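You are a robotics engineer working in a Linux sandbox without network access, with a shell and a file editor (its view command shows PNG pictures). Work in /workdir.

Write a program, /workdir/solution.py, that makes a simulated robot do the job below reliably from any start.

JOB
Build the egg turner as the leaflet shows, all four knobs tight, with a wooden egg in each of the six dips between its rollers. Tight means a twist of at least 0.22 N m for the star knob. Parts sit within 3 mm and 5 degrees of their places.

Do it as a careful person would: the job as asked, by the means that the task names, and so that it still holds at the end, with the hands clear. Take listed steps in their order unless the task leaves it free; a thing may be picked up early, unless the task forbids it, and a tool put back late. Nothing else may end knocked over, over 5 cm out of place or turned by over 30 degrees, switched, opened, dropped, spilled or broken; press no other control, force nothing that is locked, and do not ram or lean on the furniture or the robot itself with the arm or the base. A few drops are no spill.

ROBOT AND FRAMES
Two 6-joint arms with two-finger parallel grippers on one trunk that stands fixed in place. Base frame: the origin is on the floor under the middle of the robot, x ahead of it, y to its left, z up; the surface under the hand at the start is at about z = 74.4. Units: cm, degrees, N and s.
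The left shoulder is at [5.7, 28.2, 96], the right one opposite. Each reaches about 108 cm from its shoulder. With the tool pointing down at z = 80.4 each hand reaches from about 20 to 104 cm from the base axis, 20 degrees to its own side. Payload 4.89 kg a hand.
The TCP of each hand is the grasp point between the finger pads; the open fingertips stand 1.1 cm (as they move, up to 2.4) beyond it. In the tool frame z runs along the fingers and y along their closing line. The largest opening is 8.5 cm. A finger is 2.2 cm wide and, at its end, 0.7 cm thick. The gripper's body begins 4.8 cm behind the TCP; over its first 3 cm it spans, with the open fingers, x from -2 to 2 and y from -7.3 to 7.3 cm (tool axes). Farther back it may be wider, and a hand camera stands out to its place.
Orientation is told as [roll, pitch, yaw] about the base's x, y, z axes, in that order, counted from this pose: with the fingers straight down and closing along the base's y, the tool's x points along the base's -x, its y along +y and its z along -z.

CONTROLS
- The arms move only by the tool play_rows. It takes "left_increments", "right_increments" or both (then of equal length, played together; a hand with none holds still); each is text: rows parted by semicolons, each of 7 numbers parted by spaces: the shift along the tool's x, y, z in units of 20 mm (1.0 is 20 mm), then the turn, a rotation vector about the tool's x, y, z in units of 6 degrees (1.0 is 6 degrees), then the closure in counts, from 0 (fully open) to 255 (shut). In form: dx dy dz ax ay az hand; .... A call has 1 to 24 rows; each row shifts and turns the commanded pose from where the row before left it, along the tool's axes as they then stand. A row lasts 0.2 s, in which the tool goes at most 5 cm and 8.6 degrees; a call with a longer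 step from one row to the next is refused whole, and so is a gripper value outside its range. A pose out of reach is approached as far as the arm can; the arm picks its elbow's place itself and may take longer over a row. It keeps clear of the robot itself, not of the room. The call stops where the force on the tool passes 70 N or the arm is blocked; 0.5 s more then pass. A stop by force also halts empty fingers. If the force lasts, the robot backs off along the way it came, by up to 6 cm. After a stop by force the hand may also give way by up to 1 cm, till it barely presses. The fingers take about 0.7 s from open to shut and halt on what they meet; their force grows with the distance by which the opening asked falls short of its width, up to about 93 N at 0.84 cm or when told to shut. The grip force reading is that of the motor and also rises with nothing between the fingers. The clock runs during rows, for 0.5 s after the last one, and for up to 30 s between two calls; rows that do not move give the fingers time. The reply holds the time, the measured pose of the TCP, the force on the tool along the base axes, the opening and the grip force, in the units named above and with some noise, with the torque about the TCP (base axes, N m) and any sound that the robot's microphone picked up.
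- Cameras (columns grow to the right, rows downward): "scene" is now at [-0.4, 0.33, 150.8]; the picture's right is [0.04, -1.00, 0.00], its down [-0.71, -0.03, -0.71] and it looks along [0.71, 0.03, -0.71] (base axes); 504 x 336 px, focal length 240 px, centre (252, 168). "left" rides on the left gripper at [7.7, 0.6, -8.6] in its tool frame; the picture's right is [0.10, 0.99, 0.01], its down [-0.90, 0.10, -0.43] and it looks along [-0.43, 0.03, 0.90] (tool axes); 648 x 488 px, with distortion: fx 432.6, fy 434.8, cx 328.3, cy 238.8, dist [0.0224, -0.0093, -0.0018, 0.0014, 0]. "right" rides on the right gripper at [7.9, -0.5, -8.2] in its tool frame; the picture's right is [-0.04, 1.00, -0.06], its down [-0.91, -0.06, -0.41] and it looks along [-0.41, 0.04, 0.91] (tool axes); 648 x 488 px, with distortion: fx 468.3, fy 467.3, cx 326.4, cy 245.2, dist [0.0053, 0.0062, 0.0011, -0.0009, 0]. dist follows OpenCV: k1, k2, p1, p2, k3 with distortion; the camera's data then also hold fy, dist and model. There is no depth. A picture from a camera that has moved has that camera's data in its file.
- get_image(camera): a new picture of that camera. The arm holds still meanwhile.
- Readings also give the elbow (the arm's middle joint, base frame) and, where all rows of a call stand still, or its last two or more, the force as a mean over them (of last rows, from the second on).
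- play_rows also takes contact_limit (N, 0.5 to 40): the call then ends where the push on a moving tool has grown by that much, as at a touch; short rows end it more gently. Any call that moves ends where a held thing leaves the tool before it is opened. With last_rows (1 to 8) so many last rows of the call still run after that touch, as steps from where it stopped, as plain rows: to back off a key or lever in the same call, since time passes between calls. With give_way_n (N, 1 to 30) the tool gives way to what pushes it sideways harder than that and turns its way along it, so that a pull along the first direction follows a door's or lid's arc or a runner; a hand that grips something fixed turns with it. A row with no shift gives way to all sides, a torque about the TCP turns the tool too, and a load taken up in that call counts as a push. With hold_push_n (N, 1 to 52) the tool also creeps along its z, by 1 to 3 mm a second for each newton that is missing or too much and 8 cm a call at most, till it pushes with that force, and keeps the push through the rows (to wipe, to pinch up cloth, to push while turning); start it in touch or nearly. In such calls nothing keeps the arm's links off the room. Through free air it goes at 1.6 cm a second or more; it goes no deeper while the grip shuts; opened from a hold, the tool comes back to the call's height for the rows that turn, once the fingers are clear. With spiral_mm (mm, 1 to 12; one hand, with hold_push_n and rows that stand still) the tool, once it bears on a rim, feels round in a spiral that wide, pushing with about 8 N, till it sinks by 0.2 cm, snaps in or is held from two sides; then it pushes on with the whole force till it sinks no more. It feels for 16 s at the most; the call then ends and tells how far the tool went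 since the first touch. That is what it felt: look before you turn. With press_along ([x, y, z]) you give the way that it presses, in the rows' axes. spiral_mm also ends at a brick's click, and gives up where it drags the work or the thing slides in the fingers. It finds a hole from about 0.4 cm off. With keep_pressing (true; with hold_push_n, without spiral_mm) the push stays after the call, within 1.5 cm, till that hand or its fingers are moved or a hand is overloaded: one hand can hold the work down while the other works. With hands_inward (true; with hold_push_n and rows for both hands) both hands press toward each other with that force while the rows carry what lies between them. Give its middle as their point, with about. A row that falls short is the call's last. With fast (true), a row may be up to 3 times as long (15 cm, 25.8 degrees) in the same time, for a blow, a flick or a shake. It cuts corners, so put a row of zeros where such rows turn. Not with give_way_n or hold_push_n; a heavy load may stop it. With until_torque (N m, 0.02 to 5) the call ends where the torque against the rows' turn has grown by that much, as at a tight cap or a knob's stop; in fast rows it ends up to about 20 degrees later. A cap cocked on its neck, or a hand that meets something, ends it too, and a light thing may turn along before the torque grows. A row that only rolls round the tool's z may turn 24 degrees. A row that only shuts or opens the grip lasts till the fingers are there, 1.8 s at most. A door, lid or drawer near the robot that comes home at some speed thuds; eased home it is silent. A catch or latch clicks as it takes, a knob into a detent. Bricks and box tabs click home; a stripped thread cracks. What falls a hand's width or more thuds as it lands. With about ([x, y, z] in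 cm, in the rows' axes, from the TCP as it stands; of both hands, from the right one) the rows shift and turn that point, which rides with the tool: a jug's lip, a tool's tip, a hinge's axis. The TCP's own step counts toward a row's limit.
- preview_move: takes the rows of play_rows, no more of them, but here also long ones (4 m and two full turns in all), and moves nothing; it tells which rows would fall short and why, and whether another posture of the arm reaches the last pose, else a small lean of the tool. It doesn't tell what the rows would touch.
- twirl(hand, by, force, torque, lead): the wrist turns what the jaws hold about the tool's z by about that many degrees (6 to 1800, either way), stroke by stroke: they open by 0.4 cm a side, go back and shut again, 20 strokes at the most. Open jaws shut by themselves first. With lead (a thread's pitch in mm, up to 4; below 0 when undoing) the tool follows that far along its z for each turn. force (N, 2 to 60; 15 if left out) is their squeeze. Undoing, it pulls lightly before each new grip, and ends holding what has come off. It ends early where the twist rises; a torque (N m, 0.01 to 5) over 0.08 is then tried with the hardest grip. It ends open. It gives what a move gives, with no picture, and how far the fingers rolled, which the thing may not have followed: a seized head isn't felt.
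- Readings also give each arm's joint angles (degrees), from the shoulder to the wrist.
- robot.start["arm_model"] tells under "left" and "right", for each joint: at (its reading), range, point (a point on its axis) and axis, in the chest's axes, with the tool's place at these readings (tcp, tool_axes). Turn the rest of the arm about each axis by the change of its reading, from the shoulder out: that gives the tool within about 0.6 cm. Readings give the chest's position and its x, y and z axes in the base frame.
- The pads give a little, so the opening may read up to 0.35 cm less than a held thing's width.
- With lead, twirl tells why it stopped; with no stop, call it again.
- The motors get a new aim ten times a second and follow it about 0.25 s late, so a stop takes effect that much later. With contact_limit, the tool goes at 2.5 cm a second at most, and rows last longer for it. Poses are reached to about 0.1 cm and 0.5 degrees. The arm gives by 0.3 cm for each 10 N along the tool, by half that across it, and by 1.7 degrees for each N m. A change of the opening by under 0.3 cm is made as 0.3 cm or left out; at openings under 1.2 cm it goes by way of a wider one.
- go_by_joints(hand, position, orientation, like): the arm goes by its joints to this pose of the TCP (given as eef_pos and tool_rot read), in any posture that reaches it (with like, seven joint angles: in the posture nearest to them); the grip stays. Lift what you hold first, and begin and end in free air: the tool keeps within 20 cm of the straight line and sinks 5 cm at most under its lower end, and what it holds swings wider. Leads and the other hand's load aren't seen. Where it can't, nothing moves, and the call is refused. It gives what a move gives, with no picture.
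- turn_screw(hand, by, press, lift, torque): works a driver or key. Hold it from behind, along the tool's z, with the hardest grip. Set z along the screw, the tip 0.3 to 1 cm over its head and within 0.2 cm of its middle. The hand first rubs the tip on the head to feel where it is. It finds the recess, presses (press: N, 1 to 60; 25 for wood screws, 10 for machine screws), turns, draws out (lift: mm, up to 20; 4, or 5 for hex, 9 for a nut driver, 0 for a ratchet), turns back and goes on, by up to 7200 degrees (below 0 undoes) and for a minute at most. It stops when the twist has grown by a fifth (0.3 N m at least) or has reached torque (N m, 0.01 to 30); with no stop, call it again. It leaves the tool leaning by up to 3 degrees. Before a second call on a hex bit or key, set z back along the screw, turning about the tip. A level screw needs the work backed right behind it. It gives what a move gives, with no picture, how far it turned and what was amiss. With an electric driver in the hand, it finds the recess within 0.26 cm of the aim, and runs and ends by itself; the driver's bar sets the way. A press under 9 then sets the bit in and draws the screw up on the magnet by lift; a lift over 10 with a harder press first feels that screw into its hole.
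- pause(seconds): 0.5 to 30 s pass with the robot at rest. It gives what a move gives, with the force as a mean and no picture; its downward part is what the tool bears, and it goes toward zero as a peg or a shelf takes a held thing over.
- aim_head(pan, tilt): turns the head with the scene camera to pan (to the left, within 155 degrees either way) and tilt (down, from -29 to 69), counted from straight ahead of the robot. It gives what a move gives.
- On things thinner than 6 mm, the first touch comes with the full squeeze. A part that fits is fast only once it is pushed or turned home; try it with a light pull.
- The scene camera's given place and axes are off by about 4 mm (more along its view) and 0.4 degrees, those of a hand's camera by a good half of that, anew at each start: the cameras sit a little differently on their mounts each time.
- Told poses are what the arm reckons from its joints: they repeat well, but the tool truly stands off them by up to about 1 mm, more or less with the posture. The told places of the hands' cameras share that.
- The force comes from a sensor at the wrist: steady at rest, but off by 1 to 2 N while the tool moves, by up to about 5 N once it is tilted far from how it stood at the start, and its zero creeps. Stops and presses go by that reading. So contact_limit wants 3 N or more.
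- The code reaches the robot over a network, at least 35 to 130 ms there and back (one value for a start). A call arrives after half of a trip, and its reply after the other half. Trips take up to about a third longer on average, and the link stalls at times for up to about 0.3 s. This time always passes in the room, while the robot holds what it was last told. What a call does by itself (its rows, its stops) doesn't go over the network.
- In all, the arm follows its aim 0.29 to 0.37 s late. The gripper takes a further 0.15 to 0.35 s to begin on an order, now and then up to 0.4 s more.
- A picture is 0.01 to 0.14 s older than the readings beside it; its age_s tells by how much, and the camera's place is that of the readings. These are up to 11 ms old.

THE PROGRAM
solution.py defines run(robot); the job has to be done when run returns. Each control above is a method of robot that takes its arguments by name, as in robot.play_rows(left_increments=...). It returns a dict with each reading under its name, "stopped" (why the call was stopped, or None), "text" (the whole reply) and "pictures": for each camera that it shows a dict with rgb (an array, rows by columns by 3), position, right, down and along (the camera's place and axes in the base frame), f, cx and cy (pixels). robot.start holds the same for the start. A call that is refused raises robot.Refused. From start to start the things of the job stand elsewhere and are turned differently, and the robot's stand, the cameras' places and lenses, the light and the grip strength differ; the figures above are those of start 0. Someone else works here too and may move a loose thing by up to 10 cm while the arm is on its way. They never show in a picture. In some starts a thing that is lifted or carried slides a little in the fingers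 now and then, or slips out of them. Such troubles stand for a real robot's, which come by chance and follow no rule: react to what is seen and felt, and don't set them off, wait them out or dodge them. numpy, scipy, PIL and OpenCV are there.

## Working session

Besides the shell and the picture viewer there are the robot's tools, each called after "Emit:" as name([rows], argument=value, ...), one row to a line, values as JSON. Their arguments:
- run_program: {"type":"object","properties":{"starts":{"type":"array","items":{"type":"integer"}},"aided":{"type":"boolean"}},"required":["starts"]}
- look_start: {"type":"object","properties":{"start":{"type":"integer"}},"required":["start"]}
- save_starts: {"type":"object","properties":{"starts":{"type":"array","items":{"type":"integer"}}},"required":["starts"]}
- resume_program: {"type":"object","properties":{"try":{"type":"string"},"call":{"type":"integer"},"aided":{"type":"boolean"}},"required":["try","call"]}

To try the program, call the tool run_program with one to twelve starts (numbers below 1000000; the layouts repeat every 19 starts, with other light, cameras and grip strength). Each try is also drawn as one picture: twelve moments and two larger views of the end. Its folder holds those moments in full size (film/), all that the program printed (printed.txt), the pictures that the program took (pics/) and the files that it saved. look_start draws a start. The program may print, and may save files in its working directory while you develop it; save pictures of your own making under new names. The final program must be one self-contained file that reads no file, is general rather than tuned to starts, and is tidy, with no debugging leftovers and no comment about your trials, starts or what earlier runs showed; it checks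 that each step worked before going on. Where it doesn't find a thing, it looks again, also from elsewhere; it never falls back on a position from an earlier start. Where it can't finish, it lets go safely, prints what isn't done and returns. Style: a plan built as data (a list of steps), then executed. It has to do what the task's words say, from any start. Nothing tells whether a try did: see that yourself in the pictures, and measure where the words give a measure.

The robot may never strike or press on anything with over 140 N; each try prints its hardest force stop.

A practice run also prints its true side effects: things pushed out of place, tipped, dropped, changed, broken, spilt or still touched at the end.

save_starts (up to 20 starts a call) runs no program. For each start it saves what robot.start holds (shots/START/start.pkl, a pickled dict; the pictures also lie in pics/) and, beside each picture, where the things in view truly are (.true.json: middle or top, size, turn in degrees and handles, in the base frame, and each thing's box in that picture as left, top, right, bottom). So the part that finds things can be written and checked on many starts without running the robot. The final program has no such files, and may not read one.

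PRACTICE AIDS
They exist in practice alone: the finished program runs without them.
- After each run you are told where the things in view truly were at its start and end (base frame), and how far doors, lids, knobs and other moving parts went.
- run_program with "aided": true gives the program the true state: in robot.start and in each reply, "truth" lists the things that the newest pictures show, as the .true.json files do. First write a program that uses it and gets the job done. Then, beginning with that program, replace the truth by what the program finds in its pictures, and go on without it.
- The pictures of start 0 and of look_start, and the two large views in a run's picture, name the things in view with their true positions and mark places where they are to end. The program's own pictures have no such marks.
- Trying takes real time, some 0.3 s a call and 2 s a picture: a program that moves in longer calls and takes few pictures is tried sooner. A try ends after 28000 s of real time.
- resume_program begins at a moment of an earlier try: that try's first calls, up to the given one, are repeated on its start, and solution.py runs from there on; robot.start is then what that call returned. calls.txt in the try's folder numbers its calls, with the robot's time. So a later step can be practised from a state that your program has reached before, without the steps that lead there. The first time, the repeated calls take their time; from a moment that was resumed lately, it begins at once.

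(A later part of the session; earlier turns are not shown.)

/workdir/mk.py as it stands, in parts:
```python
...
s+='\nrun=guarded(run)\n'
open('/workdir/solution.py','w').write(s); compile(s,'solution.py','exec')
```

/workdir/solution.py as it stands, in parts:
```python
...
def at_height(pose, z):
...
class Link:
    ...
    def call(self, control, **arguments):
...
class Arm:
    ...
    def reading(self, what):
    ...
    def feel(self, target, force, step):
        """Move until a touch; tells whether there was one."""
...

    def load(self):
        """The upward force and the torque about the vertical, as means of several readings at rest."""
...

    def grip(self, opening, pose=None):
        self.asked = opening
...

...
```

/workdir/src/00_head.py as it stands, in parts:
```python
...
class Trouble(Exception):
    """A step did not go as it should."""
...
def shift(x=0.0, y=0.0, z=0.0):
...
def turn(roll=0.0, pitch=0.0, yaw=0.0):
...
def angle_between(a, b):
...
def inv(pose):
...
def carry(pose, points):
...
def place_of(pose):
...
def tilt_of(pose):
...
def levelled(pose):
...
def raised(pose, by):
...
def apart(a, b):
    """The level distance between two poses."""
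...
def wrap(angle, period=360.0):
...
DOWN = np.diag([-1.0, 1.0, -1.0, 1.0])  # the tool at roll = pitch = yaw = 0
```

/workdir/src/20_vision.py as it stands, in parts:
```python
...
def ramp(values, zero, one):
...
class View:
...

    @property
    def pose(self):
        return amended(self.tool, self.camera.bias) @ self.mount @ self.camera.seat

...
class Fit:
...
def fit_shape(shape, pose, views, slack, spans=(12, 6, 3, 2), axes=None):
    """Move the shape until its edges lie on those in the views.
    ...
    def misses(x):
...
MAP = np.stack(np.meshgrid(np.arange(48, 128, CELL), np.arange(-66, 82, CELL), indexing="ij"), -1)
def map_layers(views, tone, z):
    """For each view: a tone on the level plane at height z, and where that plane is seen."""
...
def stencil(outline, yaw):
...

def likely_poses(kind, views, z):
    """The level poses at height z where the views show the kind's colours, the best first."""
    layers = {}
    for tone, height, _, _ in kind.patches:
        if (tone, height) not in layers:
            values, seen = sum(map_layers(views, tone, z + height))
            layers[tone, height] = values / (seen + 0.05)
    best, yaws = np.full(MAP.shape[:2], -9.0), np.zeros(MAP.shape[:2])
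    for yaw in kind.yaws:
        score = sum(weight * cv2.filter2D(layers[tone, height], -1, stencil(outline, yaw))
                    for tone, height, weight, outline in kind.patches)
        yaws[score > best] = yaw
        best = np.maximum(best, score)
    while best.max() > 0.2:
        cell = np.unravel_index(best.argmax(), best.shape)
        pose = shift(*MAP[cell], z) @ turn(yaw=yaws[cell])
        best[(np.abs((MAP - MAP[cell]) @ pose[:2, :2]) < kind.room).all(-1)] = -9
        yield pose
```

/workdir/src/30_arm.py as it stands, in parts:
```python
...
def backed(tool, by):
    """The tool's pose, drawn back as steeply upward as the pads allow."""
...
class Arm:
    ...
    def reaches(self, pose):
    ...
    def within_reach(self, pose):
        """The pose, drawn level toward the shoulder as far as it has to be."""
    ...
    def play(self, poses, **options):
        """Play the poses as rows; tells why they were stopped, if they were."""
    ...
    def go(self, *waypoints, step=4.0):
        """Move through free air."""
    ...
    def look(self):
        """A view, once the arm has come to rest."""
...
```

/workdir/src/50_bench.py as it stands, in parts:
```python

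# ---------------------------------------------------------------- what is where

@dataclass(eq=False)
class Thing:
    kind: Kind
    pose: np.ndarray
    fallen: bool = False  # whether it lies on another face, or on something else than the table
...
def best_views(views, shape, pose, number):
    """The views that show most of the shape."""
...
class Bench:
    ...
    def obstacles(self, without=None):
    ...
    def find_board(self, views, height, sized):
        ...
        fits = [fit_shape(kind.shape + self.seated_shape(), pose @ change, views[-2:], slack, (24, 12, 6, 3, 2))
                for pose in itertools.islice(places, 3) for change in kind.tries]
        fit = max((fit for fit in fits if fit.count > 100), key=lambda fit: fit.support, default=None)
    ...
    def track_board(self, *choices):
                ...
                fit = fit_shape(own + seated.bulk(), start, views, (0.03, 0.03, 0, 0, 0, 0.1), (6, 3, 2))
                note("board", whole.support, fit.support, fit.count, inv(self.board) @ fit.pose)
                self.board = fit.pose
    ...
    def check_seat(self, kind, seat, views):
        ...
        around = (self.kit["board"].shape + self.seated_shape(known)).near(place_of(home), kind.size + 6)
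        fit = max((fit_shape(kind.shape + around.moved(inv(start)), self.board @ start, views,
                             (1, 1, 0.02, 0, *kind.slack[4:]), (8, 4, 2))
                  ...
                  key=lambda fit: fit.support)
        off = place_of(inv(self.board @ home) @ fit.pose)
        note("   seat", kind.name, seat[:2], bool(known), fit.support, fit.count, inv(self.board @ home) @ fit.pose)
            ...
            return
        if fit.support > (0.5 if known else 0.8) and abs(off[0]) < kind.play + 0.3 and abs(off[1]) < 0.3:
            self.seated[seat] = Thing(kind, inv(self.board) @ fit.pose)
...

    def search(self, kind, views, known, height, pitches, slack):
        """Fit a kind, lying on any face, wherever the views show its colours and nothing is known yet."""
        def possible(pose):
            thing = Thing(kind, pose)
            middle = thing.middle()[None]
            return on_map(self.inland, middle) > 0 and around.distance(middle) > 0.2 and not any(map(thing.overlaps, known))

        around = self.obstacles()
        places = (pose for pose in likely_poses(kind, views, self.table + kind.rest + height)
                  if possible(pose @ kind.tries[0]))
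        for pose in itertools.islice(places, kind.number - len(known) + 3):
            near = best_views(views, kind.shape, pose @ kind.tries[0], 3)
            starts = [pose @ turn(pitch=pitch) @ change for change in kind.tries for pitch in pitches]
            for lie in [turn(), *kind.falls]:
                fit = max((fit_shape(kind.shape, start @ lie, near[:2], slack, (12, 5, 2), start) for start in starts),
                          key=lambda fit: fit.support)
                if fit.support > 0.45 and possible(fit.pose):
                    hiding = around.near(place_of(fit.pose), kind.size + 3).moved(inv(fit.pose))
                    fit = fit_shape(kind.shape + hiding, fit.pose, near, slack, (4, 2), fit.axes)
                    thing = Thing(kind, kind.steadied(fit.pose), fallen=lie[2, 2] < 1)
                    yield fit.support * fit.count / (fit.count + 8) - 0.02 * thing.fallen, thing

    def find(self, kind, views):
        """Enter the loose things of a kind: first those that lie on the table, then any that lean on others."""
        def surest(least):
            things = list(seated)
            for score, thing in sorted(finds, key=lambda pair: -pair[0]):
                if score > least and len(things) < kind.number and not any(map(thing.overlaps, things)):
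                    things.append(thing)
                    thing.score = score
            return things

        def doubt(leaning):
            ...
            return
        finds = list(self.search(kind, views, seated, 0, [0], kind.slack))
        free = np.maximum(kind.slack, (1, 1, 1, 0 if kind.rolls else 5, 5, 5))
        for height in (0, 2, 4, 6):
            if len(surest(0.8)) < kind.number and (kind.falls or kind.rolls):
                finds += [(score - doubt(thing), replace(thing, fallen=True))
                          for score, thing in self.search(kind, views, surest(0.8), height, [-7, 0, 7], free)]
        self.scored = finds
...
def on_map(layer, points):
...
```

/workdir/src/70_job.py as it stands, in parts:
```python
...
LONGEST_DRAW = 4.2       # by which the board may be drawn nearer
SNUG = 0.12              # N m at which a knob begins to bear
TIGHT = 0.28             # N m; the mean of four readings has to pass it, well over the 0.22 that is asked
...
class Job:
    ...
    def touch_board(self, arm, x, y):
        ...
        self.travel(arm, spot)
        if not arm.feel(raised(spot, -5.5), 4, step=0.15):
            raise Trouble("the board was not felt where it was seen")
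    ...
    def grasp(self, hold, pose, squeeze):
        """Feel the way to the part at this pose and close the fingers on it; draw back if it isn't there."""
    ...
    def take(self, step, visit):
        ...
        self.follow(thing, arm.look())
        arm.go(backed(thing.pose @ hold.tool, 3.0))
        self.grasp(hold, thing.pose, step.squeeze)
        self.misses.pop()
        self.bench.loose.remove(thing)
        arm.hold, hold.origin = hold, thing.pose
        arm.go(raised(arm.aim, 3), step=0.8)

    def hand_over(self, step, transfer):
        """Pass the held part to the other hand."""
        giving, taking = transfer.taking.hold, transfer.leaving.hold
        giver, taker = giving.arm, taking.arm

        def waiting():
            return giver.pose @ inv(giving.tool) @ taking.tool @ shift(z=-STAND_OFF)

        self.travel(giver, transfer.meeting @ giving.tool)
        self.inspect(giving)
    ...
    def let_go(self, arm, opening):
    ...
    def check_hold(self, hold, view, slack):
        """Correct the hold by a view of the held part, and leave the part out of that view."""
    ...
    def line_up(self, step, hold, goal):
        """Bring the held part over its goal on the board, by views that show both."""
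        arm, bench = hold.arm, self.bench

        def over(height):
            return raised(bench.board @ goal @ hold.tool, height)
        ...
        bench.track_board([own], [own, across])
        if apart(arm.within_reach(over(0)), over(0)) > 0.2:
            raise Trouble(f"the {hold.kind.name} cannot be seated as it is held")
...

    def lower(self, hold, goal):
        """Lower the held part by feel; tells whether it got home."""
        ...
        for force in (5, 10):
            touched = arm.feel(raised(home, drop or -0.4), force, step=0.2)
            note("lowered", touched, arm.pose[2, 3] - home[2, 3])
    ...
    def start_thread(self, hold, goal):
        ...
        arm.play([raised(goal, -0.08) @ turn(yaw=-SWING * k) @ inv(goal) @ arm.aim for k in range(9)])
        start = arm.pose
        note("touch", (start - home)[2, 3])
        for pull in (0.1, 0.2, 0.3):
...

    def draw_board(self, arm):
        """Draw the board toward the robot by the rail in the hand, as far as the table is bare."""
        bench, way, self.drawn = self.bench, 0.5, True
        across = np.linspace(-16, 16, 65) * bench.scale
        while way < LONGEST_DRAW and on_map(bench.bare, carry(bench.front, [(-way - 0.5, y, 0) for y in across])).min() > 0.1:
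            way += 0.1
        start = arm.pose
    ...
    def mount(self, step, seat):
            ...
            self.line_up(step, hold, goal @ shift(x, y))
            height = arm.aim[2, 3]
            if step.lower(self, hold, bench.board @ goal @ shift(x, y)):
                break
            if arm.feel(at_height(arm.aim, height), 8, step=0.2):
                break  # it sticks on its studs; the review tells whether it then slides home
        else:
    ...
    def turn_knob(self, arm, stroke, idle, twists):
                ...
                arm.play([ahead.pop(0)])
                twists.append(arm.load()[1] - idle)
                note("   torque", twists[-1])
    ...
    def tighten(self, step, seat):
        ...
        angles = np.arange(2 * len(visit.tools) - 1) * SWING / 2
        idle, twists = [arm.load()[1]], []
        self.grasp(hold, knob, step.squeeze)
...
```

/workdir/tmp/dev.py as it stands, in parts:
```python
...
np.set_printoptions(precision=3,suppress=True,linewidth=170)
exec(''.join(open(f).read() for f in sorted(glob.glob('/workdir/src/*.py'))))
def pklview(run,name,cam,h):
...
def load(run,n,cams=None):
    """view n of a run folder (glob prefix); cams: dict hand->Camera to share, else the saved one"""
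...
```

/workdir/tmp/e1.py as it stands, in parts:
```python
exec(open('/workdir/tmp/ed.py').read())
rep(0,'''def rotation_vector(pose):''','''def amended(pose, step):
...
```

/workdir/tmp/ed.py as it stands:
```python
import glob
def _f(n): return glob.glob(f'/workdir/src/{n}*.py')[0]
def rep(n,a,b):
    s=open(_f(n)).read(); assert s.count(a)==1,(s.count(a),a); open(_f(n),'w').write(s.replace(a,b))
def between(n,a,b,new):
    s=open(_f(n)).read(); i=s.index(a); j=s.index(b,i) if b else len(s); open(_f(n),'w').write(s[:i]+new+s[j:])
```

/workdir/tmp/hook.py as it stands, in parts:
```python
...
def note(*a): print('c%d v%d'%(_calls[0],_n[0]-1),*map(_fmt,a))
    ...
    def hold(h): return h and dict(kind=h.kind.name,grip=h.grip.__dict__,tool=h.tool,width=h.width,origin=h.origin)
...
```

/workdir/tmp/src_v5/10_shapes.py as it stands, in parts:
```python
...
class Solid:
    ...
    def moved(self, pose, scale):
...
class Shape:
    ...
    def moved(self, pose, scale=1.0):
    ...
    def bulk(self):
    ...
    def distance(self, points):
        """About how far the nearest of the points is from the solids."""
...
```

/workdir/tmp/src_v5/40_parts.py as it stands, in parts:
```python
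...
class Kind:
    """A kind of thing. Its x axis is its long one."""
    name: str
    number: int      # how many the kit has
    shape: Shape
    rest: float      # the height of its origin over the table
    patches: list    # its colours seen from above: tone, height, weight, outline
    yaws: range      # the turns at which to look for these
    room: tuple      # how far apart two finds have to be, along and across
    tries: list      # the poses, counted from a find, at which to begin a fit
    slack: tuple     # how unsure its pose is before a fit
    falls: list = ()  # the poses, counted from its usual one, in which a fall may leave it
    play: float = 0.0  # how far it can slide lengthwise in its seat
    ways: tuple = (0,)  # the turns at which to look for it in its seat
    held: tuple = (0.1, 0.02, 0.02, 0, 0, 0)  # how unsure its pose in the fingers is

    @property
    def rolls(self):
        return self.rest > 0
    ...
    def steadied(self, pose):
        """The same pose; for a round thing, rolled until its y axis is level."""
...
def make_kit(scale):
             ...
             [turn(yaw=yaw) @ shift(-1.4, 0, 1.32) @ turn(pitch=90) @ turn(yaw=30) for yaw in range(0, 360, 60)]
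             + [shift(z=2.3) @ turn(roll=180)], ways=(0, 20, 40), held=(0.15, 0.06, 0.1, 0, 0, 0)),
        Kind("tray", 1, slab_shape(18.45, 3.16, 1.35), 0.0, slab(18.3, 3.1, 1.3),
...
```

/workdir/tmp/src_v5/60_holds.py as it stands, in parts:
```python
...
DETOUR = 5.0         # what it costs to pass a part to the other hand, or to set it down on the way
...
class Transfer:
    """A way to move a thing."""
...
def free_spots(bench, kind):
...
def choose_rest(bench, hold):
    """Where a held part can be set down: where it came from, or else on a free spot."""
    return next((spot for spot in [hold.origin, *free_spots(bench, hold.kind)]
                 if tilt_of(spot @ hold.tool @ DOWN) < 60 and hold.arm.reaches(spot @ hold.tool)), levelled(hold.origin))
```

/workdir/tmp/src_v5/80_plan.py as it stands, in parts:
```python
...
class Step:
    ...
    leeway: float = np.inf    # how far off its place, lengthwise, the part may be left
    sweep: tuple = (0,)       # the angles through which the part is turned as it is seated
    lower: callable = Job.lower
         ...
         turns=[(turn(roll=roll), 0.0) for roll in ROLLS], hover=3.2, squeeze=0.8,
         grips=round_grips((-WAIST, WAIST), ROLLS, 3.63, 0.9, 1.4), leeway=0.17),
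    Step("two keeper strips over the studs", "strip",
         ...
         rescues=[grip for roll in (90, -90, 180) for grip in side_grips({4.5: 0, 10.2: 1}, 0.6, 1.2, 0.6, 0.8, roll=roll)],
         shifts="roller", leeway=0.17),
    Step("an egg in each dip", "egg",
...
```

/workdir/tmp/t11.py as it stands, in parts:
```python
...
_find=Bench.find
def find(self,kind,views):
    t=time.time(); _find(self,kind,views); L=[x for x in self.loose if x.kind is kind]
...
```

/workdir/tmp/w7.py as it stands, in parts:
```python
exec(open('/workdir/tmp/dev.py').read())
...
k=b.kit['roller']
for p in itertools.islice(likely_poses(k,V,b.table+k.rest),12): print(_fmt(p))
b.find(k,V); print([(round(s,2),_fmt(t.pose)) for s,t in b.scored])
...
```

```bash
cd /workdir && cat > tmp/e2.py <<'E'
exec(open('/workdir/tmp/ed.py').read())
between(20,'def likely_poses',None,'''def likely_poses(kind, views, z):
    """The places at height z where the views show the kind's colours, the best first: for each, its likely poses."""
    layers = {}
    for tone, height, _, _ in kind.patches:
        if (tone, height) not in layers:
            values, seen = sum(map_layers(views, tone, z + height))
            layers[tone, height] = values / (seen + 0.05)
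    scores = np.dstack([sum(weight * cv2.filter2D(layers[tone, height], -1, stencil(outline, yaw))
                            for tone, height, weight, outline in kind.patches) for yaw in kind.yaws])
    best = scores.max(2)
    while best.max() > 0.2:
        cell, yaws = np.unravel_index(best.argmax(), best.shape), []
        for score, yaw in sorted(zip(scores[cell], kind.yaws), reverse=True):
            if score > best[cell] - 0.15 and all(abs(wrap(yaw - other, kind.yaws.stop)) > 50 for other in yaws):
                yaws.append(yaw)
        poses = [shift(*MAP[cell], z) @ turn(yaw=yaw) for yaw in yaws[:3]]
        best[(np.abs((MAP - MAP[cell]) @ poses[0][:2, :2]) < kind.room).all(-1)] = -9
        yield poses
''')
rep(50,'for pose in itertools.islice(places, 3) for change','for pose, *_ in itertools.islice(places, 3) for change')
between(50,'    def search(','    def find(self','''    def search(self, kind, views, known, height, pitches, slack):
        """Fit a kind, lying on any face, wherever the views show its colours and nothing is known yet."""
        def possible(pose):
            thing = Thing(kind, pose)
            middle = thing.middle()[None]
            return (on_map(self.inland, middle) > 0 and around.distance(middle) > 0.2
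                    and not any(map(thing.overlaps, known)))

        def finds_at(pose):
            near = best_views(views, kind.shape, pose @ kind.tries[0], 3)
            starts = [pose @ turn(pitch=pitch) @ change for change in kind.tries for pitch in pitches]
            for lie in [turn(), *kind.falls]:
                fit = max((fit_shape(kind.shape, start @ lie, near[:2], slack, (12, 5, 2), start) for start in starts),
                          key=lambda fit: fit.support)
                if fit.support > 0.45 and possible(fit.pose):
                    hiding = around.near(place_of(fit.pose), kind.size + 3).moved(inv(fit.pose))
                    fit = fit_shape(kind.shape + hiding, fit.pose, near, slack, (4, 2), fit.axes)
                    thing = Thing(kind, kind.steadied(fit.pose), fallen=lie[2, 2] < 1)
                    yield fit.support * fit.count / (fit.count + 8) - 0.02 * thing.fallen, thing

        around, finds = self.obstacles(), []
        places = ([pose for pose in poses if possible(pose @ kind.tries[0])]
                  for poses in likely_poses(kind, views, self.table + kind.rest + height))
        for poses in itertools.islice(filter(None, places), kind.number - len(known) + 3):
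            for pose in poses:
                here = list(finds_at(pose))
                finds += here
                if any(score > SURE for score, _ in here):
                    break
        return finds

''')
rep(50,'finds = list(self.search(kind, views, seated, 0, [0], kind.slack))','finds = self.search(kind, views, seated, 0, [0], kind.slack)')
rep(50,'if len(surest(0.8)) <','if len(surest(SURE)) <')
rep(50,'views, surest(0.8), height','views, surest(SURE), height')
rep(50,'''what is where

''','''what is where

SURE = 0.8  # the share of its edges that leaves no doubt of a find


''')
between(50,'        fit = max((fit_shape(kind.shape + around.moved(inv(start))','        off = place_of(inv(self.board @ home)','''        poses = [known.pose] if known else [raised(home, z) for z in np.arange(0, kind.proud + 0.1, 0.4)]
        slack = (1, 1, 0.02 if len(poses) == 1 else 0.3, 0, *kind.slack[4:])
        fit = max((fit_shape(kind.shape + around.moved(inv(start)), self.board @ start, views, slack, (8, 4, 2))
                   for start in (pose @ turn(yaw=yaw) for pose in poses for yaw in kind.ways)),
                  key=lambda fit: fit.support)
''')
rep(50,'(0.5 if known else 0.8)','(0.5 if known else SURE - 0.05)')
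between(40,'    name: str\n','    @property\n    def rolls','''    name: str
    number: int          # how many the kit has
    shape: Shape
    rest: float          # the height of its origin over the table
    patches: list        # its colours seen from above: tone, height, weight, outline
    yaws: range          # the turns at which to look for these
    room: tuple          # how far apart two finds have to be, along and across
    tries: list          # the poses, counted from a find, at which to begin a fit
    slack: tuple         # how unsure its pose is before a fit
    falls: list = ()     # the poses, counted from its usual one, in which a fall may leave it
    play: float = 0.0    # how far it can slide lengthwise in its seat
    proud: float = 0.0   # how far over its seat it may stand before it is screwed down
    ways: tuple = (0,)   # the turns at which to look for it in its seat
    held: tuple = (0.1, 0.02, 0.02, 0, 0, 0)  # how unsure its pose in the fingers is

''')
rep(40,'ways=(0, 20, 40), held','proud=0.8, ways=(0, 20, 40), held')
between(70,'        arm.go(backed(thing.pose @ hold.tool, 3.0))','    def hand_over','''        arm.go(backed(thing.pose @ hold.tool, 3.0))
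        free = arm.load()[0]
        self.grasp(hold, thing.pose, step.squeeze)
        arm.hold, hold.origin = hold, thing.pose
        arm.play([raised(arm.aim, 0.6)])
        weight = free - arm.load()[0]
        note("weight", weight)
        if weight > HEAVIEST:
            arm.play([raised(arm.aim, -0.6)])
            self.let_go(arm, visit.opening)
            raise Trouble(f"the {thing.kind.name} does not come free")
        self.misses.pop()
        self.bench.loose.remove(thing)
        arm.go(raised(arm.aim, 2.4), step=0.8)

''')
between(70,'''        if apart(arm.within_reach(over(0)), over(0)) > 0.2:''','    def lower(','''        slants = [slant for slant in range(-step.slant, step.slant + 1)
                  if apart(arm.within_reach(over(0) @ turn(pitch=slant)), over(0)) < 0.15]
        if not slants:
            self.misses.append(hold.origin @ hold.tool)
            raise Trouble(f"the {hold.kind.name} cannot be seated as it is held")
        slant = turn(pitch=min(slants, key=abs))
        hover = step.hover * bench.scale + hold.kind.size * abs(slant[0, 2])
        arm.go(over(14 - goal[2, 3]) @ slant, over(hover) @ slant, step=1.5)
        self.check_hold(hold, arm.look(), Kind.held)
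        hold.tool = hold.tool @ slant
        arm.go(over(hover))

''')
rep(70,'''        """Bring the held part over its goal on the board, by views that show both."""''','''        """Bring the held part over its goal on the board, by views that show both.

        Where the arm's reach asks for it, the part stays aslant; it turns in the fingers as it settles.
        """''')
rep(70,'SNUG = 0.12 ','HEAVIEST = 3.5           # N; no loose part weighs as much\nSNUG = 0.12 ')
rep(80,'''    sweep: tuple = (0,) ''','''    slant: int = 1            # how far from level the part may be as it comes down
    sweep: tuple = (0,) ''')
rep(80,'0.9, 1.4), leeway=0.17)','0.9, 1.4), leeway=0.17, slant=15)')
rep(80,'shifts="roller", leeway=0.17)','shifts="roller", leeway=0.17, slant=8)')
E
python3 tmp/e2.py && sed -i 's/for p in itertools.islice(likely_poses(k,V,b.table+k.rest),12)/for p in itertools.islice(likely_poses(k,V,b.table+k.rest),2)/' tmp/w7.py && time python3 tmp/w7.py | tail -3; cat tmp/t11.py tmp/t13.py
```

```text
[<87.75 -18.75 76.34 | 0.00 0.00 72.00> <87.75 -18.75 76.34 | 0.00 0.00 12.00>]
[<55.50 -58.75 76.34 | 0.00 0.00 78.00>]
[(np.float64(0.9), '<78.05 -20.93 75.90 | 0.00 0.04 11.64>')]
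exec(open('/workdir/tmp/dev.py').read())
import time
cv2.setNumThreads(1)
_find=Bench.find
def find(self,kind,views):
    t=time.time(); _find(self,kind,views); L=[x for x in self.loose if x.kind is kind]
    def d(x):
        alt=[s for s,o in self.scored if o.overlaps(x) and (abs(o.pose[:3,0]@x.pose[:3,0]-1)>.3 if kind.rolls else o.pose[:3,2]@x.pose[:3,2]<.7)]
        odd=abs(x.pose[2,3]-self.table-kind.rest)>.4 or tilt_of(x.pose)>(8 if kind.rolls else .5)
        return '%.2f'%x.score+('/%.2f'%max(alt) if alt and max(alt)>x.score-.15 and kind.name!='egg' else '')+('(%.0f,%.0f z%.1f t%.0f)'%(*x.middle()[:2],x.middle()[2]-self.table,tilt_of(x.pose)) if odd or x.score<.75 else '')
    print('  ',kind.name,'%.0fs'%(time.time()-t),'' if len(L)==kind.number else 'MISSING',*map(d,L),flush=True)
Bench.find=find
for a in sys.argv[1:]:
    s,k=a.split(':'); run=f'022_start{s}'; n=sorted(int(re.findall(r'truth(\d+)',f)[0]) for f in glob.glob(folder_of(run)+'/truth*'))[int(k)]
    b=state(run,n); b.back=b.board[0,3]+11.4*b.scale; V=[load(run,n+i) for i in range(8)]; print(a)
    b.take_stock(V); pickle.dump([(t.kind.name,t.pose) for t in b.loose],open(f'/workdir/tmp/fall{s}_{k}.pkl','wb'))
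    grid([draw(V[i],[(t.kind.shape,t.pose) for t in b.loose],1) for i in (1,6,7)],3,f'fall{s}_{k}.png')
exec(open('/workdir/tmp/t12.py').read())
for s in map(int,sys.argv[1].split(',')):
    b=state(f'022_start{s}','ck36'); arms=fake_arms(s); L=[Thing(b.kit[k],b.kit[k].steadied(p)) for k,p in pickle.load(open(f'/workdir/tmp/fall{s}_1.pkl','rb'))]
    for i,step in enumerate(PLAN):
        b.loose=[t for t in L if t.kind.name not in [x.kind for x in PLAN[:i]]]
        seats=sorted(step.seats, key=lambda seat: b.place(seat)[:2, 3] @ step.order)
        for t in b.loose:
            if t.kind.name==step.kind and tilt_of(t.pose)>9:
                out=[]
                for seat in list(dict.fromkeys([seats[0],seats[-1],*seats[2:3]])):
                    t0=time.time(); h=choose_transfer(b,arms,step,seat,[t],[])
                    out+=['|',h and '%.1f '%h.cost+tell(h.taking)+'>'+tell(h.leaving)+' STAGED'*h.staged,'%.0fs'%(time.time()-t0)]
                print(s,t.kind.name,'%.0f'%tilt_of(t.pose),*out,flush=True)
        for seat in seats: b.seated[seat]=Thing(b.kit[step.kind],b.sized(seat))
real	0m7.457s
user	0m7.178s
sys	0m0.352s
```

```bash
cd /workdir && grep -c "HEAVIEST" src/70_job.py && cat > tmp/e3.py <<'E'
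exec(open('/workdir/tmp/ed.py').read())
between(30,'    def load(self)','    def grip(self','''    def weigh(self):
        """The downward force on the tool at rest."""
        self.link.call("pause", seconds=0.5)
        return -self.reading("mean force")[2]

    def torque(self):
        """The torque about the vertical, as the mean of several readings at rest."""
        return np.mean([self.link.call("pause", seconds=0.5)[f"{self.name}_ft_torque"][2] for _ in range(3)])

    def is_held_fast(self, tare, force, pulls):
        """Pull the gripped part up by these ways; if it resists with the force, go back down and tell so."""
        start, height = self.aim, self.pose[2, 3]
        for pull in pulls:
            self.play([at_height(start, height + pull)])
            weight = self.weigh() - tare
            note("pull", pull, weight)
            if weight > force:
                self.play([at_height(start, height)])
                return True
        return False

''')
between(70,'        free = arm.load()[0]\n        self.grasp','            self.let_go(arm, visit.opening)\n            raise','''        tare = arm.weigh()
        self.grasp(hold, thing.pose, step.squeeze)
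        arm.hold, hold.origin = hold, thing.pose
        if arm.is_held_fast(tare, HEAVIEST, [0.6]):
''')
rep(70,'''        free = arm.load()[0]
        arm.feel(raised(home, 0.4)''','''        tare = arm.weigh()
        arm.feel(raised(home, 0.4)''')
between(70,'''        start = arm.pose
        note("touch"''','    def draw_board','''        note("touch", (arm.pose - home)[2, 3])
        return arm.is_held_fast(tare, 1.8, [0.1, 0.2, 0.3])

''')
between(70,'''            height = arm.aim[2, 3]
''','''                break  # it sticks''','''            height, tare = arm.aim[2, 3], arm.weigh()
            if step.lower(self, hold, bench.board @ goal @ shift(x, y)):
                break
            if arm.is_held_fast(tare, HEAVIEST, [0.6]) or arm.feel(at_height(arm.aim, height), 8, step=0.2):
''')
rep(70,'arm.load()[1] - idle','arm.torque() - idle')
rep(70,'[arm.load()[1]], []','[arm.torque()], []')
E
python3 tmp/e3.py; grep -n "load()" src/*.py; awk 'length>120{print FILENAME": "FNR": "$0}' src/*.py
cat > fin.py <<'E'
#!/usr/bin/env python3
"""build the clean solution.py from src"""
import glob,re,ast,sys
s=''.join(open(f).read() for f in sorted(glob.glob('/workdir/src/*.py')))
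s=re.sub(r'(?m)^ *(note\(.*\)|thing\.score = score|self\.scored = finds)\n','',s)
s=s.replace('touched = arm.feel','arm.feel').replace('''            weight = self.weigh() - tare
            if weight > force:''','''            if self.weigh() - tare > force:''')
s=re.sub(r'\n+(# -{20})',r'\n\n\n\1',s)
assert 'note(' not in s
t=ast.parse(s)
loads={n.id for n in ast.walk(t) if isinstance(n,ast.Name) and isinstance(n.ctx,ast.Load)}|{n.attr for n in ast.walk(t) if isinstance(n,ast.Attribute) and isinstance(n.ctx,ast.Load)}
for n in ast.walk(t):
    if isinstance(n,ast.FunctionDef):
        if n.name not in loads and not n.name.startswith('__') and n.name!='run': print('unused def',n.name)
        L={m.id for m in ast.walk(n) if isinstance(m,ast.Name) and isinstance(m.ctx,ast.Load)}
        for v in {m.id for m in ast.walk(n) if isinstance(m,ast.Name) and isinstance(m.ctx,ast.Store)}|{a.arg for a in n.args.args}:
            if v not in L and v not in('_',): print('unused',v,'in',n.name)
    if isinstance(n,ast.Name) and isinstance(n.ctx,ast.Store) and n.id not in loads and n.id!='_': print('unused name',n.id)
    if isinstance(n,ast.Attribute) and isinstance(n.ctx,ast.Store) and n.attr not in loads: print('unused attr',n.attr)
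    if isinstance(n,ast.alias) and (n.asname or n.name) not in loads: print('unused import',n.name)
import builtins
stores={n.id for n in ast.walk(t) if isinstance(n,ast.Name) and not isinstance(n.ctx,ast.Load)}|{n.arg for n in ast.walk(t) if isinstance(n,ast.arg)}|{n.name for n in ast.walk(t) if isinstance(n,(ast.FunctionDef,ast.ClassDef,ast.ExceptHandler))}|{n.asname or n.name for n in ast.walk(t) if isinstance(n,ast.alias)}|set(dir(builtins))
for v in {n.id for n in ast.walk(t) if isinstance(n,ast.Name)}-stores: print('UNDEFINED',v)
for i,l in enumerate(s.split('\n')):
    if len(l)>120: print('long',i+1)
open(sys.argv[1] if len(sys.argv)>1 else '/workdir/solution.py','w').write(s); print(s.count('\n'),'lines')
E
chmod +x fin.py; ./fin.py tmp/clean.py
```

```text
2
src/50_bench.py: 131:                 start = whole.pose if apart(whole.pose, self.board) > 0.2 or angle_between(whole.pose, self.board) > 0.7 else self.board
src/60_holds.py: 157:             transfers.append(Transfer(taking, leaving, DETOUR + taking.cost + leaving.cost + 2 * ramp(facing, 0.7, 0.93)))
src/60_holds.py: 231:                  if tilt_of(spot @ hold.tool @ DOWN) < 60 and hold.arm.reaches(spot @ hold.tool)), levelled(hold.origin))
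src/70_job.py: 135:         note("stock", [(t.kind.name, t.score, t.fallen, t.pose) for t in bench.loose if t.kind is kind], len(bench.loose))
src/70_job.py: 328:         while way < LONGEST_DRAW and on_map(bench.bare, carry(bench.front, [(-way - 0.5, y, 0) for y in across])).min() > 0.1:
src/80_plan.py: 69:          rescues=[grip for roll in (90, -90, 180) for grip in side_grips({4.5: 0, 10.2: 1}, 0.6, 1.2, 0.6, 0.8, roll=roll)],
unused self in grasp
unused self in let_go
unused self in check_hold
unused self in lower
unused self in start_thread
unused self in turn_knob
long 972
long 1227
long 1301
long 1621
long 1846
1864 lines
```

```bash
cd /workdir && cat > tmp/e4.py <<'E'
exec(open('/workdir/tmp/ed.py').read())
between(50,'                start = whole.pose if','                note("board"','''                moved = apart(whole.pose, self.board) > 0.2 or angle_between(whole.pose, self.board) > 0.7
                fit = fit_shape(own + seated.bulk(), whole.pose if moved else self.board, views,
                                (0.03, 0.03, 0, 0, 0, 0.1), (6, 3, 2))
''')
rep(60,'''            transfers.append(Transfer(taking, leaving, DETOUR + taking.cost + leaving.cost + 2 * ramp(facing, 0.7, 0.93)))
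''','''            cost = DETOUR + taking.cost + leaving.cost + 2 * ramp(facing, 0.7, 0.93)
            transfers.append(Transfer(taking, leaving, cost))
''')
between(60,'    return next((spot for spot in [hold.origin',None,'''    for spot in [hold.origin, *free_spots(bench, hold.kind)]:
        if tilt_of(spot @ hold.tool @ DOWN) < 60 and hold.arm.reaches(spot @ hold.tool):
            return spot
    return levelled(hold.origin)
''')
between(70,'        across = np.linspace(-16','            way += 0.1','''        ahead = np.array([(-0.5, y * bench.scale, 0) for y in np.linspace(-16, 16, 65)])
        while way < LONGEST_DRAW and on_map(bench.bare, carry(bench.front @ shift(-way), ahead)).min() > 0.1:
''')
rep(80,'''rescues=[grip for roll in (90, -90, 180) for grip in side''','''rescues=[grip for roll in (90, -90, 180)
                  for grip in side''')
E
python3 tmp/e4.py; ./fin.py tmp/clean.py | grep -v "unused self"; ./mk.py
```

```text
1869 lines
```

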